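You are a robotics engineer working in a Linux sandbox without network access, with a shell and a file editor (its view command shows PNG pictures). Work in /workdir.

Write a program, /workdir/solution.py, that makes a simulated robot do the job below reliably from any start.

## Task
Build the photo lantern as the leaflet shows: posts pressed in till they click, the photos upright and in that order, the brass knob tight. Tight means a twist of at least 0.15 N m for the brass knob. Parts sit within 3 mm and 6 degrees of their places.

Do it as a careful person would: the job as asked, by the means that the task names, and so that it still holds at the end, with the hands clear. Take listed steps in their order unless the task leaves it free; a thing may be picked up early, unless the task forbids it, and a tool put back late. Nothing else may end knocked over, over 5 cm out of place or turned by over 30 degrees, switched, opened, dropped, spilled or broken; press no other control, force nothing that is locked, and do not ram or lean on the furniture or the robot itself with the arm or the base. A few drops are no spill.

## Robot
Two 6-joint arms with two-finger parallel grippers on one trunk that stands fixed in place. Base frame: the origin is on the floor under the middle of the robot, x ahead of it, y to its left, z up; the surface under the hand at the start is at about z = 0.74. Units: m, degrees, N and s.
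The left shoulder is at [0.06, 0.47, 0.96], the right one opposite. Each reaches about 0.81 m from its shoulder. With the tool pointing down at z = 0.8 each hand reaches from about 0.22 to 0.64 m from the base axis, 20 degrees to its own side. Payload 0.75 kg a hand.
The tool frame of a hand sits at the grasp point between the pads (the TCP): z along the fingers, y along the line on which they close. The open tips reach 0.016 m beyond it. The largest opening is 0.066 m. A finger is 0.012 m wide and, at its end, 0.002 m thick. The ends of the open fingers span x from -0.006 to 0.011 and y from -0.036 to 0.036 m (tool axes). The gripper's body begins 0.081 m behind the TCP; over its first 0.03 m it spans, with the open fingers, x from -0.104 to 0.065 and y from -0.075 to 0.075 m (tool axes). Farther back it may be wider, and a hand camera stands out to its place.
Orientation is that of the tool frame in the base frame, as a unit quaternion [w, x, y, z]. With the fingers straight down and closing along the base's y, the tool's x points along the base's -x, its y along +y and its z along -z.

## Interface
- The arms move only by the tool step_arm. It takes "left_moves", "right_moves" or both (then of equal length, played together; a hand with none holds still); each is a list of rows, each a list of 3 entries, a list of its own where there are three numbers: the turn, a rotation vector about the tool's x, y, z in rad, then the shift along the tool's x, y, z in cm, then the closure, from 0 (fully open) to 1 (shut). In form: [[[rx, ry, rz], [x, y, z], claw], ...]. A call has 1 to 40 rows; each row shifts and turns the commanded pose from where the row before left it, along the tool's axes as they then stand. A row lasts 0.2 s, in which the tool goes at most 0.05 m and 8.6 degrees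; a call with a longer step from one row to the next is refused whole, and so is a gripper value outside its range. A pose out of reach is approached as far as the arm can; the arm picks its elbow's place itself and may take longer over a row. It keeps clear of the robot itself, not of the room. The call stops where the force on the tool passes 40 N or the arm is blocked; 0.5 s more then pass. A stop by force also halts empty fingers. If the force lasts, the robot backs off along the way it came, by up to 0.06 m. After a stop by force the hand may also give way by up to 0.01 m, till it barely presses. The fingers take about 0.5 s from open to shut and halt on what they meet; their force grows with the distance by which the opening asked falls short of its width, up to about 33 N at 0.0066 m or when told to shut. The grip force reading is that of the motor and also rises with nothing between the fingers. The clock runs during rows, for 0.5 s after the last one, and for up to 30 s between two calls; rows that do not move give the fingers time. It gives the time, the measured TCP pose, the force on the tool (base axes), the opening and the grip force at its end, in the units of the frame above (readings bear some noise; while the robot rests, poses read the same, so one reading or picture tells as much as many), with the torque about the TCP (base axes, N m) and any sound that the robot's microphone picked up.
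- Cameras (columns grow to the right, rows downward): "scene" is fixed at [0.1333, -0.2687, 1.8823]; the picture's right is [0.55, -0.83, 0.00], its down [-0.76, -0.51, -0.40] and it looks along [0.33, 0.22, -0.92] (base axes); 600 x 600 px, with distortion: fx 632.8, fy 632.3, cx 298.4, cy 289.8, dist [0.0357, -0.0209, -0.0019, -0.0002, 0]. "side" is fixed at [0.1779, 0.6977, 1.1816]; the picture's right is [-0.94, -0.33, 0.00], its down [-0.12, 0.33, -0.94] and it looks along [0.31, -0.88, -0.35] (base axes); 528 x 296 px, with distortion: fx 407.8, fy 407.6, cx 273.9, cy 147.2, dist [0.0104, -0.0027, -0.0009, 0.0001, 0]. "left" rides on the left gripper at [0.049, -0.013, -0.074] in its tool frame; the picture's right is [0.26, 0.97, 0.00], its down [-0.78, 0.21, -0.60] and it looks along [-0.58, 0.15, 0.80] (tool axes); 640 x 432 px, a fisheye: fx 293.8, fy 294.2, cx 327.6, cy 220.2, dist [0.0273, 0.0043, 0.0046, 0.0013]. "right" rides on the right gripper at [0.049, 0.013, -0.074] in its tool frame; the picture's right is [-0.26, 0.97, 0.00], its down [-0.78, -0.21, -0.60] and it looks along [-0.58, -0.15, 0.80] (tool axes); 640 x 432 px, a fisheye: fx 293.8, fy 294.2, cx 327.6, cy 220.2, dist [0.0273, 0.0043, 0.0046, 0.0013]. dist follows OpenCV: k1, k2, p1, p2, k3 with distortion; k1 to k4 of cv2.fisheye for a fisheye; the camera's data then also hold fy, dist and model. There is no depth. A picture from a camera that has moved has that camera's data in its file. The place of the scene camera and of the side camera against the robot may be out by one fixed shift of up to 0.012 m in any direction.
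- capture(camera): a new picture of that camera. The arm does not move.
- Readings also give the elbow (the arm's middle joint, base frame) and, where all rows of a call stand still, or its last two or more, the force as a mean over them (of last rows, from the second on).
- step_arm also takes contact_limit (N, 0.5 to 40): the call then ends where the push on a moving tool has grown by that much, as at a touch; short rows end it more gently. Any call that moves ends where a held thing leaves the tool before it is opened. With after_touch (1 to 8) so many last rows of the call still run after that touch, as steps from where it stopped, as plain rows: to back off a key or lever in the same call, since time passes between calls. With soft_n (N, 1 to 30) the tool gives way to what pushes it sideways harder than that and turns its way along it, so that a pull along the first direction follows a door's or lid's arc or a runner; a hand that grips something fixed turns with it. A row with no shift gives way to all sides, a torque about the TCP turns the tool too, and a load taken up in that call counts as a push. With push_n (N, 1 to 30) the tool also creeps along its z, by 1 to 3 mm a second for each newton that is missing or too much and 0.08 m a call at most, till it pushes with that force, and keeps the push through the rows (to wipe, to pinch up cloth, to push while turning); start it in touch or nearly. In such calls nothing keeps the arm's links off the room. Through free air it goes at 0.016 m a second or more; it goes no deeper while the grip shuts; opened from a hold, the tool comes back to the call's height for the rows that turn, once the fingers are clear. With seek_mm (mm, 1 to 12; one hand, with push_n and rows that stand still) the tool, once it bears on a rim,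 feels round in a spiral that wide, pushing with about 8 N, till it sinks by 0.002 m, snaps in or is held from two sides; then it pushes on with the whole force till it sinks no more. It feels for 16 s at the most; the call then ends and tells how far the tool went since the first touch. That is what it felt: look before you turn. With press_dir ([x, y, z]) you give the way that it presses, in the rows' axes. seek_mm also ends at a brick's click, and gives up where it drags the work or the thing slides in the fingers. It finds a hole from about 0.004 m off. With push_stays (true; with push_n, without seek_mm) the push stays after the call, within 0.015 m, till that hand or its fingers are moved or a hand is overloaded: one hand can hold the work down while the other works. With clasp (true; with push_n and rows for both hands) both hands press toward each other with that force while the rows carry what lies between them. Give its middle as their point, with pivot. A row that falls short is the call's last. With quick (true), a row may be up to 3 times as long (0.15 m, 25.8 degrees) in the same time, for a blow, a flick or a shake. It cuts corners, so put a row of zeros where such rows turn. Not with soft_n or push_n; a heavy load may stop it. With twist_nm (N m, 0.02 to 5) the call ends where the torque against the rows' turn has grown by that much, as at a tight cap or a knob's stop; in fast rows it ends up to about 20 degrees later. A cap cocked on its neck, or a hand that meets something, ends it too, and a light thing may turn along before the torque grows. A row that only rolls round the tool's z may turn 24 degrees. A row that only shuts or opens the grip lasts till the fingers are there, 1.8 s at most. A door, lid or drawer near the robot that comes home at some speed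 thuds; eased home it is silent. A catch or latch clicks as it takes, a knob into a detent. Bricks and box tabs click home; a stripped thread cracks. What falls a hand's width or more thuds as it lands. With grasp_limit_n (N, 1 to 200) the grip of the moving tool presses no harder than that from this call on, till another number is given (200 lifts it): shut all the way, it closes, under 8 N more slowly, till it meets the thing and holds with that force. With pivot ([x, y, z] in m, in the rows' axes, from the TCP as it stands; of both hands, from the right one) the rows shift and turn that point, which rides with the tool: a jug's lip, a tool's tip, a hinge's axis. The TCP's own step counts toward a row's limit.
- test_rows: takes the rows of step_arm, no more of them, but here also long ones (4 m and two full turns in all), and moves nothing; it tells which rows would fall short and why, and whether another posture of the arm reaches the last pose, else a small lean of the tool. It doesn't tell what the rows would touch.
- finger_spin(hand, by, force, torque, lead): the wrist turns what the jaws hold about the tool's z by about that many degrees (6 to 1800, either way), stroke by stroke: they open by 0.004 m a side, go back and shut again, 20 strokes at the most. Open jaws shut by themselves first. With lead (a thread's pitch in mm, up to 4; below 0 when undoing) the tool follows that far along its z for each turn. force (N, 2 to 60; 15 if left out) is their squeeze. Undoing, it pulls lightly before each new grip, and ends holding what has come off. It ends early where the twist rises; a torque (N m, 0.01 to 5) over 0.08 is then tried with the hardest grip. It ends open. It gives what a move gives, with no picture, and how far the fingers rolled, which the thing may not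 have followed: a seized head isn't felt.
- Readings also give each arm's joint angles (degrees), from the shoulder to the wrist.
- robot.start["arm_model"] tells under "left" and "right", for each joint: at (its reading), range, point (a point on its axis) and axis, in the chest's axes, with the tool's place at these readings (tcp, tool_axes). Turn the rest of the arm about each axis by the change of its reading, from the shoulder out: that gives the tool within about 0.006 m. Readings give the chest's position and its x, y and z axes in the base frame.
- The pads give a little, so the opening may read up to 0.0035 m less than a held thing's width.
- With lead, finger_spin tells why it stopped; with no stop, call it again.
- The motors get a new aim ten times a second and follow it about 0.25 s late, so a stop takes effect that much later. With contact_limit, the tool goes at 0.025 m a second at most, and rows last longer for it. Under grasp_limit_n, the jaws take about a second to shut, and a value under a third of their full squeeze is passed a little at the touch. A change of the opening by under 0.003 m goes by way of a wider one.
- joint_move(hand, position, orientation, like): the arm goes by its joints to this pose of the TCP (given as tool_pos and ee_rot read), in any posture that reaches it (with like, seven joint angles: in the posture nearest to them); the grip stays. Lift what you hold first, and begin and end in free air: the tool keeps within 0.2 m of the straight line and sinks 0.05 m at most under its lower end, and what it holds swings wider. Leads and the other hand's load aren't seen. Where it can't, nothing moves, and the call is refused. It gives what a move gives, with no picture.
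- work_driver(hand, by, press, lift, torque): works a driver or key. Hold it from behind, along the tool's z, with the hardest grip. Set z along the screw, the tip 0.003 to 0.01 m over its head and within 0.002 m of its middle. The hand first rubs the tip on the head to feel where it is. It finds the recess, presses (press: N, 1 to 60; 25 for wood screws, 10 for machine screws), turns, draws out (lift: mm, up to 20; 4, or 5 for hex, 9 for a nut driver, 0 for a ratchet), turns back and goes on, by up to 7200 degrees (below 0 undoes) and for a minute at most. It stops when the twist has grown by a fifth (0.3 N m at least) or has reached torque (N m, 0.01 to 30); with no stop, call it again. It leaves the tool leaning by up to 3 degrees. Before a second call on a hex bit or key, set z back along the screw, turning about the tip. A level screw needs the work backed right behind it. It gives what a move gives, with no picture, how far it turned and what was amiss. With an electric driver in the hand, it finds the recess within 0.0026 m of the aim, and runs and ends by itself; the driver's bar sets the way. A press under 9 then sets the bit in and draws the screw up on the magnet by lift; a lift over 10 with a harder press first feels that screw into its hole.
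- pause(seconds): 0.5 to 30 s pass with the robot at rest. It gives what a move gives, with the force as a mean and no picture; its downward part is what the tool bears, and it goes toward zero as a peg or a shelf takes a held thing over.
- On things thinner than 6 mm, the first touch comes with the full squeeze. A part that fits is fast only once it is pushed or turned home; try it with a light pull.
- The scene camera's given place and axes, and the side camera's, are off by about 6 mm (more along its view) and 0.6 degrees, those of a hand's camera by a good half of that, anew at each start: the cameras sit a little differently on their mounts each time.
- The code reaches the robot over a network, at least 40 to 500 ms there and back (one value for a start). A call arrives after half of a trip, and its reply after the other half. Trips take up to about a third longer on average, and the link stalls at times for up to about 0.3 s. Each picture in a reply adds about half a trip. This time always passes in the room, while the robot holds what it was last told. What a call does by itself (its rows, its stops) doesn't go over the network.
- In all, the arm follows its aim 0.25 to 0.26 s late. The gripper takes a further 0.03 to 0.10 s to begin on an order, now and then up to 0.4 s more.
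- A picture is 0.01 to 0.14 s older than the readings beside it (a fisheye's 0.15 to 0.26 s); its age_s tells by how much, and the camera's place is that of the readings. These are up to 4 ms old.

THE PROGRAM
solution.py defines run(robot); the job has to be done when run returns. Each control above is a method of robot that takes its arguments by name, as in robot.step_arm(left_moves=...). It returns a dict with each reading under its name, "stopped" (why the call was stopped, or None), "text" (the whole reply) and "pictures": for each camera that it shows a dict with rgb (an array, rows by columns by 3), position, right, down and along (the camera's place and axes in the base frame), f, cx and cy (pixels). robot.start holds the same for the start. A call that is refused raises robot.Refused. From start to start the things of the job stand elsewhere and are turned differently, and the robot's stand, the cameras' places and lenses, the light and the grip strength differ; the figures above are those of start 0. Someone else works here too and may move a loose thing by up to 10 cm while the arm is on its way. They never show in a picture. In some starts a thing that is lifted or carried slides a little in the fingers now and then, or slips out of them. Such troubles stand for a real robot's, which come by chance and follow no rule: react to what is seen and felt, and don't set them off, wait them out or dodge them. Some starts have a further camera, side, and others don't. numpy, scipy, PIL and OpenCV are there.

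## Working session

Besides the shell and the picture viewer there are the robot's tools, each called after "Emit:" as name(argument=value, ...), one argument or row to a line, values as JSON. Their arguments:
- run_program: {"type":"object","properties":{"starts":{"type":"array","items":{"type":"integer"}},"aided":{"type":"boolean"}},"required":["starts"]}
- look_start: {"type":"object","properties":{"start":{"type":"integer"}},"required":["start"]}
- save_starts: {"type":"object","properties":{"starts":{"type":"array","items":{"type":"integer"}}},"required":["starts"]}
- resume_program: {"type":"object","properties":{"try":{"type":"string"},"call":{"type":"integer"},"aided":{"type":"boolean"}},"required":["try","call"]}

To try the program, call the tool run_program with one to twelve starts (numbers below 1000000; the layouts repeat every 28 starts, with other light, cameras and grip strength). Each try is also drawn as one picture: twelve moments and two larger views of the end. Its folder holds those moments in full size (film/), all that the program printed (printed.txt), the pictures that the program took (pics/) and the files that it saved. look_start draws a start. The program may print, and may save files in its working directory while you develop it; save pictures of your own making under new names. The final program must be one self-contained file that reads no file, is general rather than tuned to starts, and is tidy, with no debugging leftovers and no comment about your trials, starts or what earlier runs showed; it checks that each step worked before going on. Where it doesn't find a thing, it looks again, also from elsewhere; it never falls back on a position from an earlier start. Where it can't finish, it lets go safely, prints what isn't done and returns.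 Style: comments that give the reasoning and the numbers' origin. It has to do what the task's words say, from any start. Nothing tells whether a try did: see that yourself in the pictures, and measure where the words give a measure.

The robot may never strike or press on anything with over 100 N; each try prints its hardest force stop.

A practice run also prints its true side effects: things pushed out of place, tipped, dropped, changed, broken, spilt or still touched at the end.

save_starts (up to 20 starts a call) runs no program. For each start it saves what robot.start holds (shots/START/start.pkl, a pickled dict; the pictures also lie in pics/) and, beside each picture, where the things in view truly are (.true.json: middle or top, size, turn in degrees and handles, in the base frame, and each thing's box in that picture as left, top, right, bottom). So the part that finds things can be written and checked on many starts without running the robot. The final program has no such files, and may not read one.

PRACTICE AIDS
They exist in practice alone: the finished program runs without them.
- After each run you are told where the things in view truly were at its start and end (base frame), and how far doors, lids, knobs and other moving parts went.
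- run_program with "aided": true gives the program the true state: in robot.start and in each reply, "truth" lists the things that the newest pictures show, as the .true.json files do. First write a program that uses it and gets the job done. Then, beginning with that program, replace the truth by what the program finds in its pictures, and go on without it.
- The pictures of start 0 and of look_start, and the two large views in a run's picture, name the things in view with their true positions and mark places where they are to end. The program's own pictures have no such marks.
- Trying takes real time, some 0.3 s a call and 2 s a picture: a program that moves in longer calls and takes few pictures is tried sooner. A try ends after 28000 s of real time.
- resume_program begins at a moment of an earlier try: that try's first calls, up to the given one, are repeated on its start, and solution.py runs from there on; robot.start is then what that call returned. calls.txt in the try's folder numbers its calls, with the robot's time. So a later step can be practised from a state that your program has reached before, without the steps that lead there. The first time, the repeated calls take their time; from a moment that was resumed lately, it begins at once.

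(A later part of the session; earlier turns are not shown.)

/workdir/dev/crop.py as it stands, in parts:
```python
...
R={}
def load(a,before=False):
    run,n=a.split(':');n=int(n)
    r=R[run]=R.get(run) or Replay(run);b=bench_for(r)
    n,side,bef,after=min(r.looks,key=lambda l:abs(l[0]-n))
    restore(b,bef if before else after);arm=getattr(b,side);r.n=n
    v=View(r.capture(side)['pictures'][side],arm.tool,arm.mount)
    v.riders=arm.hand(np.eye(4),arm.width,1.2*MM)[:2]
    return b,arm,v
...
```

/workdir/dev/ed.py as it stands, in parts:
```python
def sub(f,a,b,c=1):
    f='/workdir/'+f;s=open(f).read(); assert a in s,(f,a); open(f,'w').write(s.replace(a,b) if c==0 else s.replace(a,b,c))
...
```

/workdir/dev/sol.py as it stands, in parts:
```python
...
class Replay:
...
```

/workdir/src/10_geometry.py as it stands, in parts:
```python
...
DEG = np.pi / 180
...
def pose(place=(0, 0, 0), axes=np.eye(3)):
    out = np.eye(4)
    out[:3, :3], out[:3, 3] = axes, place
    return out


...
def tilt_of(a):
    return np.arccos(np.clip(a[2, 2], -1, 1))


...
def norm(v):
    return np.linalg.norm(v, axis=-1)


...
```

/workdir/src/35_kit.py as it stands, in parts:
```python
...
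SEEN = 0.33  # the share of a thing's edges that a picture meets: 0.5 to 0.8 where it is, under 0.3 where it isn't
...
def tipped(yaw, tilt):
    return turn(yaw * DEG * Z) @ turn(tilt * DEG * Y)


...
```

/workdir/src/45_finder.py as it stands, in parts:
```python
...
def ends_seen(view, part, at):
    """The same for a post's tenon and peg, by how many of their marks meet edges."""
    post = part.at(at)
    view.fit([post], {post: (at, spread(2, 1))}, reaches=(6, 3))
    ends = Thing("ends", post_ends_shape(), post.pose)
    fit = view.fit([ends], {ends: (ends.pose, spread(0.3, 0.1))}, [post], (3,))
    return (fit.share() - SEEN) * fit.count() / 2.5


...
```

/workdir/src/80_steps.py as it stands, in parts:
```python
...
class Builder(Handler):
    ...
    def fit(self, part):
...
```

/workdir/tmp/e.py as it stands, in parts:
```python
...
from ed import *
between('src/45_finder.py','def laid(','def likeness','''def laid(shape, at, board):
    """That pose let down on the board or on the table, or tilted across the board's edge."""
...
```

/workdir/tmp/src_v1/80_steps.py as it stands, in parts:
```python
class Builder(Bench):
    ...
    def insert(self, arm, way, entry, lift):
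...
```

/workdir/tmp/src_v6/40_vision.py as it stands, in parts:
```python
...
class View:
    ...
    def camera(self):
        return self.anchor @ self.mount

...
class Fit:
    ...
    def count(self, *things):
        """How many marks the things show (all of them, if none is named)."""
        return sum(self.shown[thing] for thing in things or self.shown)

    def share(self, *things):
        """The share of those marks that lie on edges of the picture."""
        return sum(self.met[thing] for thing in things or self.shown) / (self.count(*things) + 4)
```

```bash
cd /workdir; export OMP_NUM_THREADS=1; cat src/35_kit.py; cd dev; cat > wu.py <<'E'
from crop import *
for a in ('033_start45:128','033_start106:110','033_start119:121','033_start45:200','033_start127:329'):
    b,arm,v=load(a)
    ps=[p for p in b.posts if not p.lost and 60*DEG<tilt_of(p.pose)<120*DEG]
    if not ps: print(a,'none');continue
    p=ps[0];print(p.waist);p.waist=.051
    fl=p.pose@pose(2*p.waist*Z,tipped(0,180))
    print(a,round(ends_seen(v,p,p.pose),1),round(ends_seen(v,p,fl),1))
E
python3 wu.py
```

```text
DOWN = np.diag([-1.0, 1, -1])  # the tool's axes with the fingers straight down
TIP = np.array([4, 0, 16]) * MM  # between the fingers' ends, which are what touches a part
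LYING = spread((0.3, 0.3, 0.03), (0.03, 0.03, 0.2))  # what a part that lies flat may have stirred between two looks
STANDING = spread((0.2, 0.2, 0.05), 0.15)            # the same for one that stands loose in a hole or slot
SEEN = 0.33  # the share of a thing's edges that a picture meets: 0.5 to 0.8 where it is, under 0.3 where it isn't
ENOUGH = 36  # marks on edges; fewer than these may meet edges or miss them by chance
SIDES = [upright(0, 0, 0, i * 90 * DEG) @ pose((CORNER * MM, 0, BASE_TOP * MM)) for i in range(4)]

# Each part's tones less the board's (see tones), and how much they vary, from pictures under many lights.
WOOD = (-0.05, 0.4, 0.015), (0.35, 0.1, 0.025)  # the table and the floor
WALNUT = (-0.45, 0.45, -0.075), (0.4, 0.15, 0.035)
TONES = {"base": WALNUT, "deck": WALNUT, "post": ((-0.65, 0.47, -0.07), (0.5, 0.15, 0.04)),
         "roof": ((-0.7, 0.03, -0.055), (0.3, 0.08, 0.025)), "votive": ((0.35, 0.18, 0.0), (0.3, 0.11, 0.04)),
         "cowl": ((0.2, 0.85, 0.19), (0.3, 0.4, 0.11)), "knob": ((-0.05, 0.83, 0.18), (0.4, 0.3, 0.07)),
         "green photo": ((-0.36, 0.28, 0.3), (0.3, 0.25, 0.17)), "blue photo": ((-0.3, -0.35, -0.06), (0.3, 0.3, 0.04)),
         "orange photo": ((-0.35, 0.85, -0.01), (0.3, 0.35, 0.05)), "white photo": ((0.1, 0.12, -0.02), (0.3, 0.08, 0.025))}


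class Hold:
    """A way to hold a part: the fingertips at a point (mm), the hand leaning back from it by pitch (degrees)."""

    def __init__(self, point, pitch, cost, heading=0):
        axes = turn(heading * DEG * Z) @ turn(-pitch * DEG * Y) @ DOWN
        self.tool, self.cost = pose(np.array(point) * MM, axes) @ pose(-TIP), cost


def low_hold(lowest, pitch, x=0.0, y=0.0):
    """A hold in which the lower corner of the 10 mm wide fingertip is at this height."""
    return Hold((x, y, lowest + 5 * abs(np.sin(pitch * DEG))), pitch, pitch / 60)


class Part(Thing):
    def __init__(self, name, shape, width, ways, holds, level=0, entry=0, clear=0):
        """width: between the fingers. ways: in how many ways round it looks the same. level: its seat's height.

        It first meets the lantern at entry over its seat, and can come in from the side at clear. All in mm.
        """
        super().__init__(name, shape, np.eye(4), spread(1, 1))
        self.width, self.entry, self.clear = width * MM, entry * MM, clear * MM
        self.upright_holds = self.fitting_holds = holds
        self.tipping_holds = []  # to stand it up again
        self.turns = np.array([upright(0, 0, 0, i * 2 * np.pi / ways) for i in range(ways)])
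        self.seat = pose(level * MM * Z)  # its pose against the base when built in
        self.tone, self.stir, self.faint = TONES[name], LYING, SEEN
        self.approach = 50 * MM  # the hand comes and goes this far along its fingers
        self.drops = (0.0,)      # heights over its seat at which it may be let go
        self.tilts = (0,)        # at which it can come to rest (degrees)
        self.waist = 0.0         # the middle of its widest piece
        self.lost = True         # not seen yet, or no longer seen where it was
        self.fallen = False      # it has slipped out of a hand or isn't seen upright, so it may lie in any way
        self.trusted = False     # it has been missed though it was there, so a mere glance doesn't count against it
        self.source = self.pose  # where it last stood
        self.mirages = []        # places where it seems to be from afar, but was missed more than once from close by

    @property
    def toppled(self):
        return tilt_of(self.pose) > 45 * DEG

    @property
    def holds(self):
        return self.toppled and self.tipping_holds or self.upright_holds

    def may_topple(self, tilts, waist, held_at=None):
        """A hand that works at the board can lean by 55 degrees one way and by 44 the other: enough to tip a part over."""
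        self.tilts, self.waist = tilts, waist * MM
        self.tipping_holds = [Hold((2 * np.sign(p), 0, held_at or waist), p, 0) for p in (50, -38, 142, 137, -130, 90, 115, -65)]

    def lies(self):
        """Its axes for all the ways in which it may lie loose."""
        standing = np.arange(0, 360 / len(self.turns), 7.5) if len(self.turns) <= 4 else [0]
        return [tipped(yaw, tilt) for tilt in (self.tilts if self.fallen else [0])
                for yaw in (range(0, 360, 15) if tilt % 180 else standing)]


def tipped(yaw, tilt):
    return turn(yaw * DEG * Z) @ turn(tilt * DEG * Y)


class Kit:
    def __init__(self):
        self.board = Thing("board", board_shape(), np.eye(4))
        self.leaflet = Thing("leaflet", leaflet_shape(), np.eye(4))
        leans = 0, 10, 20, 30, 40, 48, 55  # flatter still, and the hand's camera would touch the board
        # Every hold is as deep as there is room for, so that a part that slides a little stays in the hand.
        # The base is wider than the hand opens: one finger goes into its recess, the other outside.
        self.base = Part("base", base_shape(), 39, 4,
                         [low_hold(RECESS_FLOOR + 0.5, p, 2, y) for p in leans[1:] for y in (-40.5, 40.5)])
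        # A hand that leans by about 30 degrees sees the foot of the post that it holds.
        holds, shape = [Hold((0, 0, 72), p, ((p - 27) / 15) ** 2) for p in range(20, 55, 5)], post_shape()
        self.posts = [Part("post", shape, 20, 4, holds, BASE_TOP, TENON, TENON + 15) for _ in RACK_PLACES]
        holds = [low_hold(31, 5.5, 0.3), low_hold(34, 72)] + [low_hold(22, p) for p in (0, 15, 30, 45, 52, 60)]
        self.votive = Part("votive", votive_shape(), 40, 24, holds, RECESS_FLOOR, BASE_TOP - RECESS_FLOOR, PEG_TOP + 16)
        self.votive.fitting_holds = holds[:1]  # only so do the fingers pass between the posts
        # A far photo needs a flat hand near its corner. That hand would meet the posts, so it lets go early.
        holds = [Hold((0, y, z), p, (p / 50) ** 2 + (z - 60) / 16, 90)
                 for p, y, z in ((10, 6, 60), (17, 10, 62), (24, 14, 67), (31, 12, 74), (38, 6, 82), (45, 6, 88))]
        holds += [Hold((0, -aside, 88), p, (p / 50) ** 2 + aside / 12 + 3.5, 90) for aside in (12, 24) for p in (45, 55, 65)]
        shape = photo_shape()
        self.photos = [Part(colour + " photo", shape, 4, 2, holds, BASE_TOP, POST_TOP, PEG_TOP + 12)
                       for colour in ("green", "blue", "orange", "white")]  # in the leaflet's order
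        level = BASE_TOP + POST_TOP
        holds = [low_hold(16, p) for p in leans]
        self.deck = Part("deck", deck_shape(), 20, 4, holds, level, PEG_TOP - POST_TOP, 25)
        level, stud = level + DECK_TOP, STUD_TOP - DECK_TOP  # how far the stud still stands out
        holds = [low_hold(23.2, p) for p in leans]
        self.roof = Part("roof", roof_shape(), 38, 4, holds, level, BLOCK_TOP - DECK_TOP, stud + 14)
        level, stud = level + ROOF_TOP, stud - ROOF_TOP
        self.cowl = Part("cowl", cowl_shape(), 50.5, 24, [low_hold(1.8, p) for p in leans], level, stud, stud + 14)
        level, stud = level + COWL_TOP, stud - COWL_TOP
        self.knob = Part("knob", knob_shape(), 25, 24, [low_hold(2.5, p) for p in leans], level, stud, stud + 14)
        self.knob.fitting_holds = self.knob.upright_holds[:1]  # only an upright hand can roll it round
        self.knob.approach = 33 * MM  # up there, every millimetre of reach counts

        for part in self.posts + self.photos:
            part.stir = STANDING
        for photo in self.photos:
            photo.drops = 0.0, 20 * MM  # the grooves guide it
            photo.tilts = 0, 90
        for post in self.posts:
            post.may_topple((0, 90), POST_TOP / 2, 62)
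            # Where it lies close beside something, only a part of its length may be free.
            post.tipping_holds += [Hold((2 * np.sign(p), 0, z), p, 1) for z, leaning in ((10, 125), (34, 125), (90, 55))
                                   for p in (90, -90, leaning, -leaning)]
        self.votive.may_topple((0, 90), 24)
        self.cowl.may_topple((0, 90, 180), 4)
        self.knob.may_topple((0, 94, 143, 180), 9.2)
        self.cowl.drops = self.knob.drops = 0.0, 12 * MM
        self.cowl.faint = self.knob.faint = 0.24  # polished brass has soft edges
        self.parts = [self.base, *self.posts, self.votive, *self.photos, self.deck, self.roof, self.cowl, self.knob]
        self.strewn = [self.deck, self.roof, self.cowl, self.knob, self.votive]  # these have no stand or rack

    def give_seats(self, corners, first_side):
        """The photos follow each other anticlockwise, seen from above."""
        for post, corner in zip(self.posts, corners):
            post.seat = pose(corner)
        for i, photo in enumerate(self.photos):
            photo.seat = SIDES[(first_side + i) % 4]
0.062
033_start45:128 -0.2 0.4
0.062
033_start106:110 -0.7 0.3
0.062
033_start119:121 -0.5 0.4
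033_start45:200 none
0.062
033_start127:329 2.2 -1.4
```

```bash
cd /workdir; export OMP_NUM_THREADS=1; cd dev; cat > wu.py <<'E'
from crop import *
for run in ('45','106','119','101','112','127'):
    run='033_start'+run;r=R[run]=Replay(run);k=0
    for n,side,bef,aft in r.looks:
        ps=[i for i in range(1,5) if not aft['things'][i]['lost'] and 60*DEG<tilt_of(aft['things'][i]['own'])<120*DEG]
        if not ps: continue
        b,arm,v=load('%s:%d'%(run,n));p=b.parts[ps[0]];p.waist=.051
        fl=p.pose@pose(2*p.waist*Z,tipped(0,180))
        k+=1
        if k>6: break
        print(run,n,'dist',round(norm(p.middle-v.camera[:3,3]),2),round(ends_seen(v,p,p.pose),1),round(ends_seen(v,p,fl),1))
E
python3 wu.py; python3 we.py; grep -n -A12 "def post_ends_shape" ../src/30_parts.py
```

```text
033_start45 128 dist 0.14 -0.2 0.4
033_start45 132 dist 0.1 -0.4 0.5
033_start45 142 dist 0.1 -0.4 0.3
033_start45 145 dist 0.09 -0.3 0.7
033_start45 155 dist 0.14 -0.4 1.0
033_start45 158 dist 0.15 -2.0 2.4
033_start106 110 dist 0.14 -0.7 0.3
033_start106 115 dist 0.09 -0.4 0.5
033_start106 120 dist 0.09 -1.1 1.4
033_start106 123 dist 0.09 -1.5 1.8
033_start106 132 dist 0.14 -2.1 2.0
033_start106 135 dist 0.16 -1.4 2.0
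033_start119 121 dist 0.14 -0.5 0.4
033_start119 124 dist 0.09 -0.4 0.3
033_start119 129 dist 0.09 -0.4 -0.5
033_start119 132 dist 0.08 -0.5 -0.2
033_start119 142 dist 0.13 -1.1 0.1
033_start119 145 dist 0.15 -1.4 2.2
033_start127 329 dist 0.14 2.2 -1.4
033_start127 336 dist 0.09 -0.3 -0.7
033_start127 346 dist 0.09 0.6 -0.7
033_start127 349 dist 0.09 0.5 -0.6
033_start127 359 dist 0.14 0.5 -0.4
033_start127 362 dist 0.14 -0.1 -0.8
58:def post_ends_shape():
59-    shape = Shape()
60-    shape.cone(3, POST_TOP, 3, 108)
61-    shape.cone(3, 108, 1.9, PEG_TOP)
62-    shape.circle(1.9, PEG_TOP)
63-    shape.block(square(5.6, 0.3 - TENON), square(5.6, 0))
64-    return shape
65-
66-
67-def post_shape():
68-    shape = post_ends_shape()
69-    half, groove, core = 9.9, 2.7, 5.4
70-    outline = []
```

View /workdir/tmp/a.png

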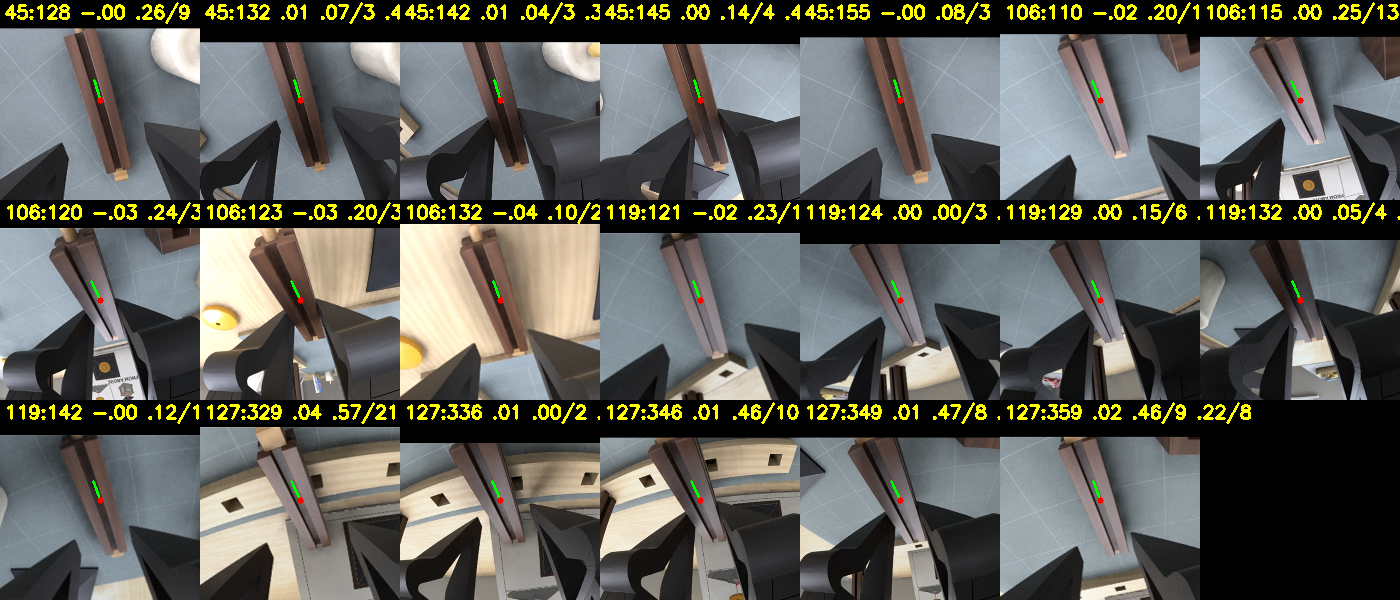

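```bash
cd /workdir; export OMP_NUM_THREADS=1
python3 - <<'E'
import sys;sys.path.insert(0,'dev')
from ed import *
sub('src/45_finder.py',"    return (fit.share() - SEEN) * fit.count() / 2.5","    return (fit.share() - SEEN) * fit.count()")
sub('src/45_finder.py',"by how many of their marks meet edges.","by how many more of their marks meet edges than chance would have it.")
E
grep -n "by how many more" src/45_finder.py; python3 build.py dev; cat dev/hook.py; cat dev/ff.py; cat dev/dryall.sh; ls dev; cat build.py
```

```text
201:    """The same for a post's tenon and peg, by how many more of their marks meet edges than chance would have it."""
2578 lines


# ===== DEV HOOK =====
import pickle, time, traceback, os
np.set_printoptions(precision=2, suppress=True, linewidth=200)
cv2.setNumThreads(1)
LOOKS, CALLS = [], []


class Spy:
    def __init__(s, r):
        s.r, s.start, s.Refused, s.t, s.truth = r, r.start, r.Refused, 0, {}
        s.n = 0

    def __getattr__(s, name):
        def f(**k):
            o = getattr(s.r, name)(**k)
            s.n += 1
            s.t = o.get('t', s.t)
            s.truth = o.get('truth', s.truth)
            CALLS.append((s.n, name, k, {a: b for a, b in o.items() if a != 'pictures'},
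                          {c: {a: b for a, b in p.items() if a != 'rgb'} for c, p in o['pictures'].items()}))
            return o
        return f


def snapshot(b):
    keep = lambda o: {k: (b.parts.index(v) if isinstance(v, Part) else v) for k, v in vars(o).items()
                      if isinstance(v, (np.ndarray, np.bool_, float, int, bool, str, Part, type(None)))}
    return pickle.loads(pickle.dumps(dict(things=[keep(t) for t in [*b.parts, b.board, b.leaflet]], arms=[keep(a) for a in b.arms])))


def restore(b, s):
    for o, d in zip([*b.parts, b.board, b.leaflet, *b.arms], s['things'] + s['arms']):
        vars(o).update({"lost": False, **d})
    for a in b.arms:
        a.load = None if a.load is None else b.parts[a.load]
    for p in b.parts:
        p.carrier = b.parts[p.carrier] if isinstance(p.carrier, int) else None


LOG = []


def note(*a):
    LOG.append(' '.join(str(x) for x in a))
    if ECHO:
        print(LOG[-1])


ECHO = False


FITS = []


def note_fit(fit, part=None):
    FITS.append(('%s=%.2f/%d' % (part.name[:3].upper(), fit.share(), sum(fit.shown.values()))) if part else '%.2f ' % fit.share() +
                ' '.join('%s:%.2f/%d' % (t.name[:3], fit.share(t), fit.shown[t]) for t in fit.shown if fit.shown[t] > 25 and fit.share(t) < .4))


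def state(tag, arm, seat, reply=None):
    low = pose(arm.load.shape.box[0][2] * Z)
    g = both(seat[:3, :3].T) @ gap(arm.load.pose @ low, seat @ low)
    note('   #%d' % arm.robot.n, tag, (g[:3] / MM).round(1), (g[3:] / DEG).round(1), arm.force,
         [l for l in reply["text"].split("\n") if not l.startswith(("left", "right", "chest", "t:"))] or '' if reply else "")


_look = Bench.look


def look(self, arm, *a, **k):
    holder = arm if arm.load else self.other(arm)
    before = snapshot(self); t0 = time.process_time(); tool = arm.tool; grip = holder.grip
    n = self.robot.n + 1
    FITS.clear()
    try:
        return _look(self, arm, *a, **k)
    finally:
        LOOKS.append((n, arm.side, before, snapshot(self)))
        g = gap(arm.tool, tool)
        slid = gap(pose(-TIP) @ holder.grip @ inverse(grip) @ pose(TIP), np.eye(4)) if holder.load else np.zeros(6)
        note('  #%d t%.0f look %s' % (n, self.robot.t, arm.side[0]), (g[:3] / MM).round(1), (g[3:] / DEG).round(1), ' '.join(FITS), '%.1fs' % (time.process_time() - t0),
             *(['SLID' if norm(slid[:3]) > 2.8 * MM or norm(slid[3:]) > 2.5 * DEG else 'seen', (slid[:3] / MM).round(1), (slid[3:] / DEG).round(1)] if holder.load else []))


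Bench.look = look


def survey_truth(self):
    th = {}
    posts = []
    for t in self.robot.start['truth']:
        th[t['name'].split()[-1] if 'photo' not in t['name'] else t['name']] = t
    t = th['spring photo']; a = (t['yaw'] + 90) * DEG
    c = np.array(t['centre']) - turn(a * Z) @ [.0225, .15, 0]
    B = self.board.pose = upright(c[0], c[1], BOARD_Z, a)
    self.leaflet.pose = B @ pose((.304, 0, -.009))
    for p in self.parts:
        p.lost = False; p.cov = spread((1.5, 1.5, .1), (.1, .1, 1))
        if p.name in th:
            t = th[p.name]; p.pose = laid(p.shape, upright(*t['centre'][:2], t['foot_top_z'][0], (t['yaw'] + 90) * DEG), self.board)
    for p, at in zip(self.posts, RACK_PLACES):
        p.pose, p.cov = B @ pose(np.array(at) * MM), spread((.4, .4, .2), 1)
    for p, i in zip(self.photos, (0, 3, 1, 2)):
        p.pose, p.cov = B @ pose(np.array(STAND_PLACES[i]) * MM, turn(-3 * DEG * Y)), spread((.5, 1, .2), (.2, 1, .5))


if AIDED:
    Bench.survey = survey_truth
_run = run


def run(robot):
    t0 = time.time()
    try:
        _run(Spy(robot))
    except Exception:
        note('\n'.join(l[:200] for l in traceback.format_exc().split('\n') if '^^' not in l)); print(traceback.format_exc()[-150:])
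    open('log.txt', 'w').write('\n'.join(LOG) + '\n')
    pickle.dump((LOOKS, CALLS, {k: v for k, v in robot.start.items()}), open('rec.pkl', 'wb'))
    print('real %.0f cpu %.0f MB %d' % (time.time() - t0, time.process_time(), __import__('resource').getrusage(0).ru_maxrss / 1024))
"""ff.py RUN:CALL:PART ... the best find, drawn."""
from crop import *
ims=[];lab=[]
for a in sys.argv[1:]:
    run,n,name=a.split(':');b,arm,v=load('%s:%s'%(run,n));p=b.parts[int(name)];p.source=np.eye(4);p.lost=p.fallen=True
    s,th=b.find(v,p,np.eye(4))[0];m=v.marks([th],b.placed());m0=v.marks([th])
    ims.append(crop(v,th,True,230));lab.append('%s %.2f o%.2f %d/%d'%(n,s,th.odds,m.weight.sum(),m0.weight.sum()))
cv2.imwrite('/workdir/tmp/a.png',mont(ims,6,1,lab))
cd /workdir/dev; export OMP_NUM_THREADS=1
A=""; B=""; i=0; for s in "$@"; do if [ $((i%2)) = 0 ]; then A="$A $s"; else B="$B $s"; fi; i=$((i+1)); done
python3 dry.py $A > ../tmp/d0.txt 2>&1 & python3 dry.py $B > ../tmp/d1.txt 2>&1; wait
cat ../tmp/d0.txt ../tmp/d1.txt | grep -v "^The l\|^Not done\|^fit" | cut -c1-400 | sed 's/  */ /g; s/ 749\.//g'
an1.py
an10.py
an11.py
an12.py
an2.py
an3.py
an4.py
an5.py
an6.py
an7.py
an8.py
an9.py
ba.py
bd.py
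bot1.py
brief.sh
btone.py
calf.py
calls.py
cam0.py
crop.py
dry.py
dryall.sh
e1.py
ed.py
errm.py
fal.py
ff.py
hook.py
kin0.py
kprof.py
kprof2.py
kprof3.py
l0.py
lay.py
lf.py
lf2.py
lib0.py
loc.py
map.py
mont.py
parts_p.py
plot.py
resume.py
sb.py
sc.py
sf.py
sf2.py
sh.py
show.py
sk.py
slips.py
sol.py
span.sh
st.py
sw.py
t.py
t1.py
t2.py
t3.py
tip.py
tk.py
tr.py
tw.py
v0.py
we.py
wu.py
import glob,sys,re
s=''.join(open(f).read() for f in sorted(glob.glob('/workdir/src/*.py')))
mode=sys.argv[1] if len(sys.argv)>1 else 'final'
if mode!='final':
    s+='\n\nAIDED = %s\n'%(mode=='aided')+open('/workdir/dev/hook.py').read()+''.join(open(f).read() for f in sys.argv[2:])
else:
    s=re.sub(r'(?m)^ *(note|note_fit|state)\(.*\n','',s)
    s=s.replace('ok = arm.settle','arm.settle').replace('reply = arm.glide','arm.glide')
open('/workdir/solution.py','w').write(s)
print(len(s.split('\n')),'lines')
```

```bash
cd /workdir; cat src/70_plan.py
```

```text
# ---------------------------------------------------------------------------
# Planning: which hand holds a part how, where to build, and where to put a part aside
# ---------------------------------------------------------------------------

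LOOSE = 8 * MM  # the fingers open this much wider than a part to let go of it
RELAY = 2.5     # the cost of putting a part down and taking it up again


def opening(part):
    return min(OPEN, part.width + (12 if part.toppled and part.name == "post" else 22) * MM)


def cheapest(choices):
    return min(choices, key=lambda choice: choice[0])


def routes(takes, ends):
    """What a part's way costs: direct, with a change of hold, and from one hand to the other by way of the board.

    takes and ends are the costs at its two ends, by arm and hold.
    """
    return (takes + ends).min(), (takes.min(1) + ends.min(1)).min() + RELAY, takes.min() + ends.min() + 2.5 * RELAY


def facing(arm, part, at, grasp):
    """The part's ways round at that pose; first those in which the hand leans toward its shoulder."""
    toward = (arm.shoulder - at[:3, 3]) * (1, 1, 0)
    return part.turns[np.argsort(-(at @ part.turns @ grasp)[:, :3, 0] @ toward)]


class Planner(Bench):
    def effort(self, arm, part, tool, lift, width, limit=np.inf):
        """How awkward it is to have the hand at a part, also so much higher, and to come and go along the fingers."""
        poses, strain = (shifted(tool, lift * Z), tool, tool @ pose(-part.approach * Z)), 0.0
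        for at in poses:
            strain = max(strain, arm.strain(at))
            if strain >= limit:
                return np.inf
        *fingers, palm = arm.hand(tool, width)
        ground = min(*map(self.height, fingers), self.height(palm) - 5 * MM)
        room = min(self.room(arm, at, width, (part,), 15 * MM) for at in poses)
        if ground < -1.5 * MM or room <= 0:
            return np.inf
        return strain + 2 * (1 - room / (15 * MM)) ** 2 + MARGINAL * (ground < 0.5 * MM or room < 2 * MM)

    def best_grasp(self, arm, part, hold):
        """The cost of taking the part so from its best side, and the grasp: the tool's pose against the part."""
        best, lift = (np.inf, None), self.lift_for(part)
        for grasp in facing(arm, part, part.pose, hold.tool) @ hold.tool:
            best = cheapest([best, (self.effort(arm, part, part.pose @ grasp, lift, opening(part), best[0]), grasp)])
        return best[0] + hold.cost, best[1]

    def best_end(self, arm, part, grasp, place, clear):
        """The cost, the way round and the drop that are best for bringing the part to a place in this grasp."""
        best = np.inf, None, None
        for drop, way in itertools.product(part.drops, facing(arm, part, place, grasp)):
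            cost = self.effort(arm, part, shifted(place @ way @ grasp, drop * Z), clear - drop, part.width + LOOSE, best[0])
            best = cheapest([best, (cost + drop / (10 * MM), way, drop)])
        return best

    def off_seat(self, part):
        """Where the part is against its seat, in the base's axes."""
        return (inverse(self.base.pose) @ part.pose)[:3, 3] - part.seat[:3, 3]

    def lift_for(self, part):
        """How far the part has to rise before it can go sideways."""
        off = self.off_seat(part)
        return max(LIFT, part.clear - off[2]) if norm(off[:2]) < 20 * MM else LIFT

    # -- Tables of costs, by arm and hold

    def table(self, part, cost):
        return np.array([[cost(arm, hold) for hold in part.holds] for arm in self.arms])

    def takes(self, part):
        return self.table(part, lambda arm, hold: self.best_grasp(arm, part, hold)[0])

    def ends(self, part, place=None):
        """For putting the part down at a place, or else for building it in."""
        at, clear = (self.base.pose @ part.seat, part.clear) if place is None else (place, LIFT)
        return self.table(part, lambda arm, hold: self.best_end(arm, part, hold.tool, at, clear)[0]
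                          if place is not None or hold in part.fitting_holds else np.inf)

    def rough(self, part, at, holds, sides=1):
        """A quick estimate that counts only the reach, from the first of so many sides that can be reached."""
        def cost(arm, hold):
            ways = facing(arm, part, at, hold.tool)[::len(part.turns) // sides] if hold in holds else []
            return next(filter(np.isfinite, (arm.strain(at @ way @ hold.tool) for way in ways)), np.inf)

        return self.table(part, cost)

    def rough_ends(self, part, seat):
        return self.rough(part, shifted(seat, (part.clear + 20 * MM) * Z), part.fitting_holds)

    def choose(self, part, costs):
        """The arm and grasp for the cheapest entry."""
        if costs.min() == np.inf:
            raise Trouble(f"no hand can bring the {part.name} there")
        i, j = np.unravel_index(costs.argmin(), costs.shape)
        return self.arms[i], self.best_grasp(self.arms[i], part, part.holds[j])[1]

    @contextlib.contextmanager
    def when_due(self, part, spot=np.eye(4)):
        """Imagines the bench at this part's turn, with the lantern at that spot (or out of the way)."""
        kept = [other.own for other in self.parts]
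        for earlier in self.parts[:self.parts.index(part)]:
            earlier.pose = spot @ earlier.seat
        try:
            yield
        finally:
            for other, own in zip(self.parts, kept):
                other.own = own

    def free_places(self, part, path, axes=np.eye(3)):
        """Where the part could lie, clear of the base along its path, and the room round it there.

        These are on the board, or in line with it near its ends, where parts of the kit may lie anyway.
        """
        others = [self.board, self.leaflet, *(other for other in self.parts if other is not part)]
        others += [self.base.at(at) for at in path]
        half = abs(part.shape.skin @ axes[:2].T).max() + 8 * MM
        for x, y in itertools.product(np.arange(-0.15, 0.151, 0.025), np.arange(-0.5, 0.501, 0.025)):
            if abs(x) + half < BOARD_HALF[0] * MM and abs(abs(y) - BOARD_HALF[1] * MM) > half:
                at = laid(part.shape, self.board.pose @ pose((x, y, 0), axes), self.board)
                room = min(part.at(at).distance(other, 80 * MM) for other in others)
                if room > 15 * MM:
                    yield at, room

    def handy_places(self, part, arm, axes, reaches):
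        """Free places with plenty of room, apart from each other, at about these distances from the shoulder."""
        places, chosen = list(self.free_places(part, [], axes)), []
        for reach in reaches:
            costs = [(abs(norm((at[:3, 3] - arm.shoulder)[:2]) - reach) + 0.3 * norm(gap(at, part.pose)[:2])
                      + 2 * norm(beyond_board(self.board, at[:3, 3])) - 2 * room, at)
                     for at, room in places if all(norm(gap(at, other)[:2]) > 60 * MM for other in chosen)]
            chosen += [cheapest(costs)[1]] if costs else []
        return chosen

    def best_tipping(self, part):
        """Where to put a toppled part next: upright, or else on its side in a way from which it can be stood up."""
        takes, best = self.takes(part), (np.inf, None)
        for i, arm in enumerate(self.arms):
            def ends_at(at):
                return np.array([self.best_end(arm, part, hold.tool, at, LIFT)[0] for hold in part.holds])

            if takes[i].min() < best[0]:
                stands = self.handy_places(part, arm, np.eye(3), (0.35, 0.35, 0.45, 0.3, 0.5)) if part in self.strewn else [part.source]
                ends = [ends_at(at) for at in stands]
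                best = cheapest([best, *(((takes[i] + end).min(), at) for end, at in zip(ends, stands))])
                for yaw in range(0, 360, 45):
                    if stands and takes[i].min() + 2 * RELAY < best[0]:
                        # The cowl would roll on its side. From a tilt of under 79 degrees it tips upright by itself.
                        for at in self.handy_places(part, arm, tipped(yaw, 70 if part is self.cowl else 90), (0.33, 0.5)):
                            there = ends_at(at)
                            onward = 0 if part is self.cowl else (there + ends).min()
                            best = cheapest([best, ((takes[i] + there).min() + onward + RELAY, at)])
        note("   tipping cost", round(best[0], 1))
        return best[1]

    def best_place(self, part, path):
        """The free place from which the part is best built in, with the lantern at the path's end."""
        takes = self.takes(part)
        with self.when_due(part, path[-1]):
            ends = self.ends(part)
        guesses = []
        for at, room in self.free_places(part, path):
            there = self.rough(part, shifted(at, part.approach * Z), part.holds, 4)
            extra = 2 * norm(gap(at, part.pose)[:2]) - min(room / (40 * MM), 1)
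            guesses.append(((takes + there).min() + min(routes(there, ends)[:2]) + extra, extra, at))
        best, tried = (np.inf, None), [part.pose]
        for guess, cost, at in sorted(guesses, key=lambda guess: guess[0]):
            if guess + 0.7 < best[0] and min(norm(at[:2, 3] - other[:2, 3]) for other in tried) > 30 * MM:
                tried.append(at)
                cost += (takes + self.ends(part, at)).min()
                if cost < best[0]:
                    with self.when_due(part, path[-1]):
                        part.pose = at
                        best = cheapest([best, (cost + min(routes(self.takes(part), ends)[:2]), at)])
        note("   place cost", round(best[0], 1), len(tried))
        return best[1]

    # -- Where to build. Both hands reach over the lantern only in a small patch in front of the robot.

    def takes_when_due(self, parts):
        takes = {}
        for part in parts:
            with self.when_due(part):
                takes[part] = self.takes(part)
        return takes

    def photo_cost(self, spot, takes):
        """The cost of putting in all photos with the base there, and the best side for the first."""
        ends = [self.rough_ends(self.photos[0], spot @ side) for side in SIDES]
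        return min((sum((takes[photo] + ends[(first + i) % 4]).min() for i, photo in enumerate(self.photos)), first)
                   for first in range(4))

    def spots(self):
        """Costs and poses of the spots on the board to build at, the best first."""
        post = self.posts[0]
        takes = self.takes_when_due([post, *self.photos, *self.strewn])
        note("TAKES", {p.name[:3]: round(float(t.min()), 1) for p, t in takes.items() if t.min() > 2})

        @functools.cache
        def other_cost(x, y):
            middle = upright(x, y, BOARD_Z)
            corners = carry(middle, np.array(square(CORNER, BASE_TOP)) * MM)
            cost = max((takes[post] + self.rough_ends(post, pose(corner))).min() for corner in corners)
            for part in self.strewn:  # one that is out of reach for now mustn't rule out every spot
                cost += min(routes(np.minimum(takes[part], 3 * MARGINAL), self.rough_ends(part, middle @ part.seat)))
            return cost

        nearest = max(0.32, self.board.pose[0, 3] - (BOARD_HALF[0] - 71) * MM)
        places = itertools.product(nearest + np.arange(4) * 0.012, np.arange(-0.072, 0.073, 0.012), np.arange(-42, 43, 7))
        spots = []
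        for spot in (self.base.pose, *(upright(x, y, BOARD_Z, yaw * DEG) for x, y, yaw in places)):
            cost = other_cost(*spot[:2, 3]) + (spot is not self.base.pose)
            if cost < np.inf and norm(beyond_board(self.board, carry(spot, np.array(square(56, 0)) * MM))).max() == 0:
                spots.append((cost + self.photo_cost(spot, takes)[0], spot))
        return sorted(spots, key=lambda spot: spot[0])

    def slide_to(self, spot):
        """The cost, the base's poses and the parts in the way, for the best way to slide the base to the spot."""
        start = np.r_[self.base.pose[:2, 3], BOARD_Z, yaw_of(self.base.pose)]
        change = np.r_[spot[:3, 3], yaw_of(spot)] - start
        change[3] = wrap(change[3], 90 * DEG)
        count = int((norm(change[:2]) + 0.08 * abs(change[3])) / 0.03) + 2
        best = np.inf, None, None
        for (x, y), yaw in itertools.product(((0.5, 0.5), (0, 1), (1, 0)), (0.5, 0, 1)):
            via = start + change * (x, y, 0, yaw)
            path = [upright(*at) for at in (*np.linspace(start, via, count), *np.linspace(via, start + change, count)[1:])]

            def meets(thing):
                wanted = min(12 * MM, self.base.distance(thing, 15 * MM) - 3 * MM)
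                return any(self.base.at(at).distance(thing, wanted) < wanted for at in path)

            if not any(map(meets, (self.board, *self.posts, *self.photos))):
                blockers = [part for part in self.strewn if meets(part)]
                best = cheapest([best, (RELAY * len(blockers) + 0.1 * abs(x - y), path, blockers)])
        return best

    def plan_slide(self):
        """The base's path to the best spot, and the parts that are in its way."""
        best = np.inf, None, None
        for cost, spot in self.spots()[:40]:
            if cost < best[0]:
                more, path, blockers = self.slide_to(spot)
                best = cheapest([best, (cost + more, path, blockers)])
        note("SPOT", round(best[0], 2), best[1] and ((best[1][-1][:2, 3] / MM).round(), round(wrap(yaw_of(best[1][-1]) / DEG, 90)), [p.name for p in best[2]]))
        if best[0] == np.inf:
            raise Trouble("the base can't be brought within reach of both hands")
        return best[1:]

    def sliding_grasp(self, path):
        """The arm and grasp that are best to slide the base along the path."""
        best = np.inf, None, None
        for arm, hold, way in itertools.product(self.arms, self.base.holds, self.base.turns):
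            cost, grasp = hold.cost, way @ hold.tool
            for at in (path[-1], *path[:-1:2]):
                if cost < best[0]:
                    cost = max(cost, hold.cost + self.effort(arm, self.base, at @ grasp, 0, opening(self.base)))
            best = cheapest([best, (cost, arm, grasp)])
        if best[0] == np.inf:
            raise Trouble("no hand can slide the base")
        return best[1:]
```

```bash
cd /workdir; export OMP_NUM_THREADS=1; cat dev/sf2.py | head -40; cd dev; time python3 ff.py 033_start45:128:1 033_start127:329:4; cd ..; time bash dev/dryall.sh 3 12
```

```text
"""sf2.py N...: the survey's first view. Prints score, error; ! = accepted at a wrong place."""
from sol import *
for s in sys.argv[1:]:
    if s.isdigit():
        r=Fake(int(s));p=r.start['pictures']['scene']
    else:
        R=Replay(s);r=Fake(int(s.split('start')[1])%28);R.n=min(R.files)-1;p=R.capture('scene')['pictures']['scene']
    b=bench_for(r);survey_truth(b);true=b.board.pose;T={p.name:p.pose for p in b.parts}
    b=bench_for(r);t0=time.time();v=View(p,camera_pose(p));b.scene_view=lambda:v;out=[]
    if not s.isdigit():
        for a in b.arms: a.body=lambda m=0:[]
    def search(view,least):
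        back=true@inverse(b.board.pose);blinds=b.left.body(.01)+b.right.body(.01)
        e=gap(true,b.board.pose)
        if norm(e[:2])>.04 or abs(e[5])>.05: out.append('BOARD! %s'%e)
        for t in (b.base,*b.strewn):
            sc,th=b.find(view,t,t.pose)[0];e=norm(gap(back@th.pose,T[t.name])[:2])/MM
            hid=v.hidden(carry(inverse(back)@T[t.name],t.shape.core),blinds).mean();ok=sc>t.faint+SURE
            if ok: t.pose,t.lost=th.pose,False
            if ok and e>12 or not ok and hid<.3: out.append('%s %.2f %.0f%s'%(t.name[:2],sc,e,'!' if ok else ''))
        return [view]
    b.search=search
    try:
        b.survey();back=true@inverse(b.board.pose)
        bad=[p.name for p in b.photos if norm(gap(back@p.pose,T[p.name])[:2])>.02]
        if bad: out.append('PHOTOS %s'%[x[0] for x in bad])
    except Trouble as e: out.append(str(e))
    print(s[-3:],' | '.join(out),end='; ',flush=True)
print('%.0fs'%(time.time()-t0))
tighten the knob: <lambda>() takes 3 positional arguments but 4 were given
3 t 613 cpu 48 TAKES {'whi': 2.7} | SPOT 11.13 (([366., -24.]), -7, ['knob']) | MOVE knob [313. -81.] [ 320. -185.] 0 0 | PART white photo 3.75 | TROUBLE 269 fit the knob <lambda>() takes 3 positional arguments but 4 were given Traceback (most recent call last):
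 File "/workdir/src/80_steps.py", line 409, in build
 step()
 ~~~~^^
 File "/workdir/src/80_steps.py", line 262, in fit
 self.start_thread(arm, goal)
 ~~~~~~~~~~~~~~~~~^^^^^^^^^^^
 File "/workdir/src/80_steps.py", line 360, in start_thread
 self.stroke(arm, grasp, [])
 ~~~~~~~~~~~^^^^^^^^^^^^^^^^
TypeError: <lambda>() takes 3 positional arguments but 4 were given
 | TROUBLE 275 tighten the knob <lambda>() takes 3 positional arguments but 4 were given Traceback (most recent call last):
 File "/workdir/src/80_steps.py", line 409, in build
 step()
 ~~~~^^
 File "/workdir/src/80_steps.py", line 370, in tighten
 if self.stroke(arm, grasp, twists):
 ~~~~~~~~~~~^^^^^^^^^^^^^^^^^^^^
TypeError: <lambda>() takes 3 positional arguments but 4 were given

tighten the knob: <lambda>() takes 3 positional arguments but 4 were given
12 t 630 cpu 61 SPOT 5.93 (([320., 24.]), 0, []) | MOVE knob [340. -64.] [444. 490. 740.] 0 0 | close up 10.5 ('right', ([ 370., -138., 951.]), 0) | TROUBLE 273 fit the knob <lambda>() takes 3 positional arguments but 4 were given Traceback (most recent call last):
 File "/workdir/src/80_steps.py", line 409, in build
 step()
 ~~~~^^
 File "/workdir/src/80_steps.py", line 262, in fit
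 self.start_thread(arm, goal)
 ~~~~~~~~~~~~~~~~~^^^^^^^^^^^
 File "/workdir/src/80_steps.py", line 360, in start_thread
 self.stroke(arm, grasp, [])
 ~~~~~~~~~~~^^^^^^^^^^^^^^^^
TypeError: <lambda>() takes 3 positional arguments but 4 were given
 | TROUBLE 279 tighten the knob <lambda>() takes 3 positional arguments but 4 were given Traceback (most recent call last):
 File "/workdir/src/80_steps.py", line 409, in build
 step()
 ~~~~^^
 File "/workdir/src/80_steps.py", line 370, in tighten
 if self.stroke(arm, grasp, twists):
 ~~~~~~~~~~~^^^^^^^^^^^^^^^^^^^^
TypeError: <lambda>() takes 3 positional arguments but 4 were given

real	0m15.120s
user	0m14.608s
sys	0m0.186s

real	1m2.119s
user	1m49.203s
sys	0m0.116s
```

```bash
cd /workdir; export OMP_NUM_THREADS=1; grep -n "stroke" dev/dry.py; sed -i 's/stroke *= *lambda s,a,g/stroke=lambda s,a,g,t/' dev/dry.py; grep -n "stroke" dev/dry.py; grep -n "likely = " src/60_bench.py; python3 build.py dev tmp/exp3.py
```

```text
27:_st=Builder.stroke
28:Builder.stroke=lambda s,a,g:_st(s,a,g) or s.off_seat(s.knob)[2]<.0045
27:_st=Builder.stroke
28:Builder.stroke=lambda s,a,g,t:_st(s,a,g) or s.off_seat(s.knob)[2]<.0045
150:        likely = [likely, self.landing(part), part.source] if part.fallen else [likely]
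2639 lines
```

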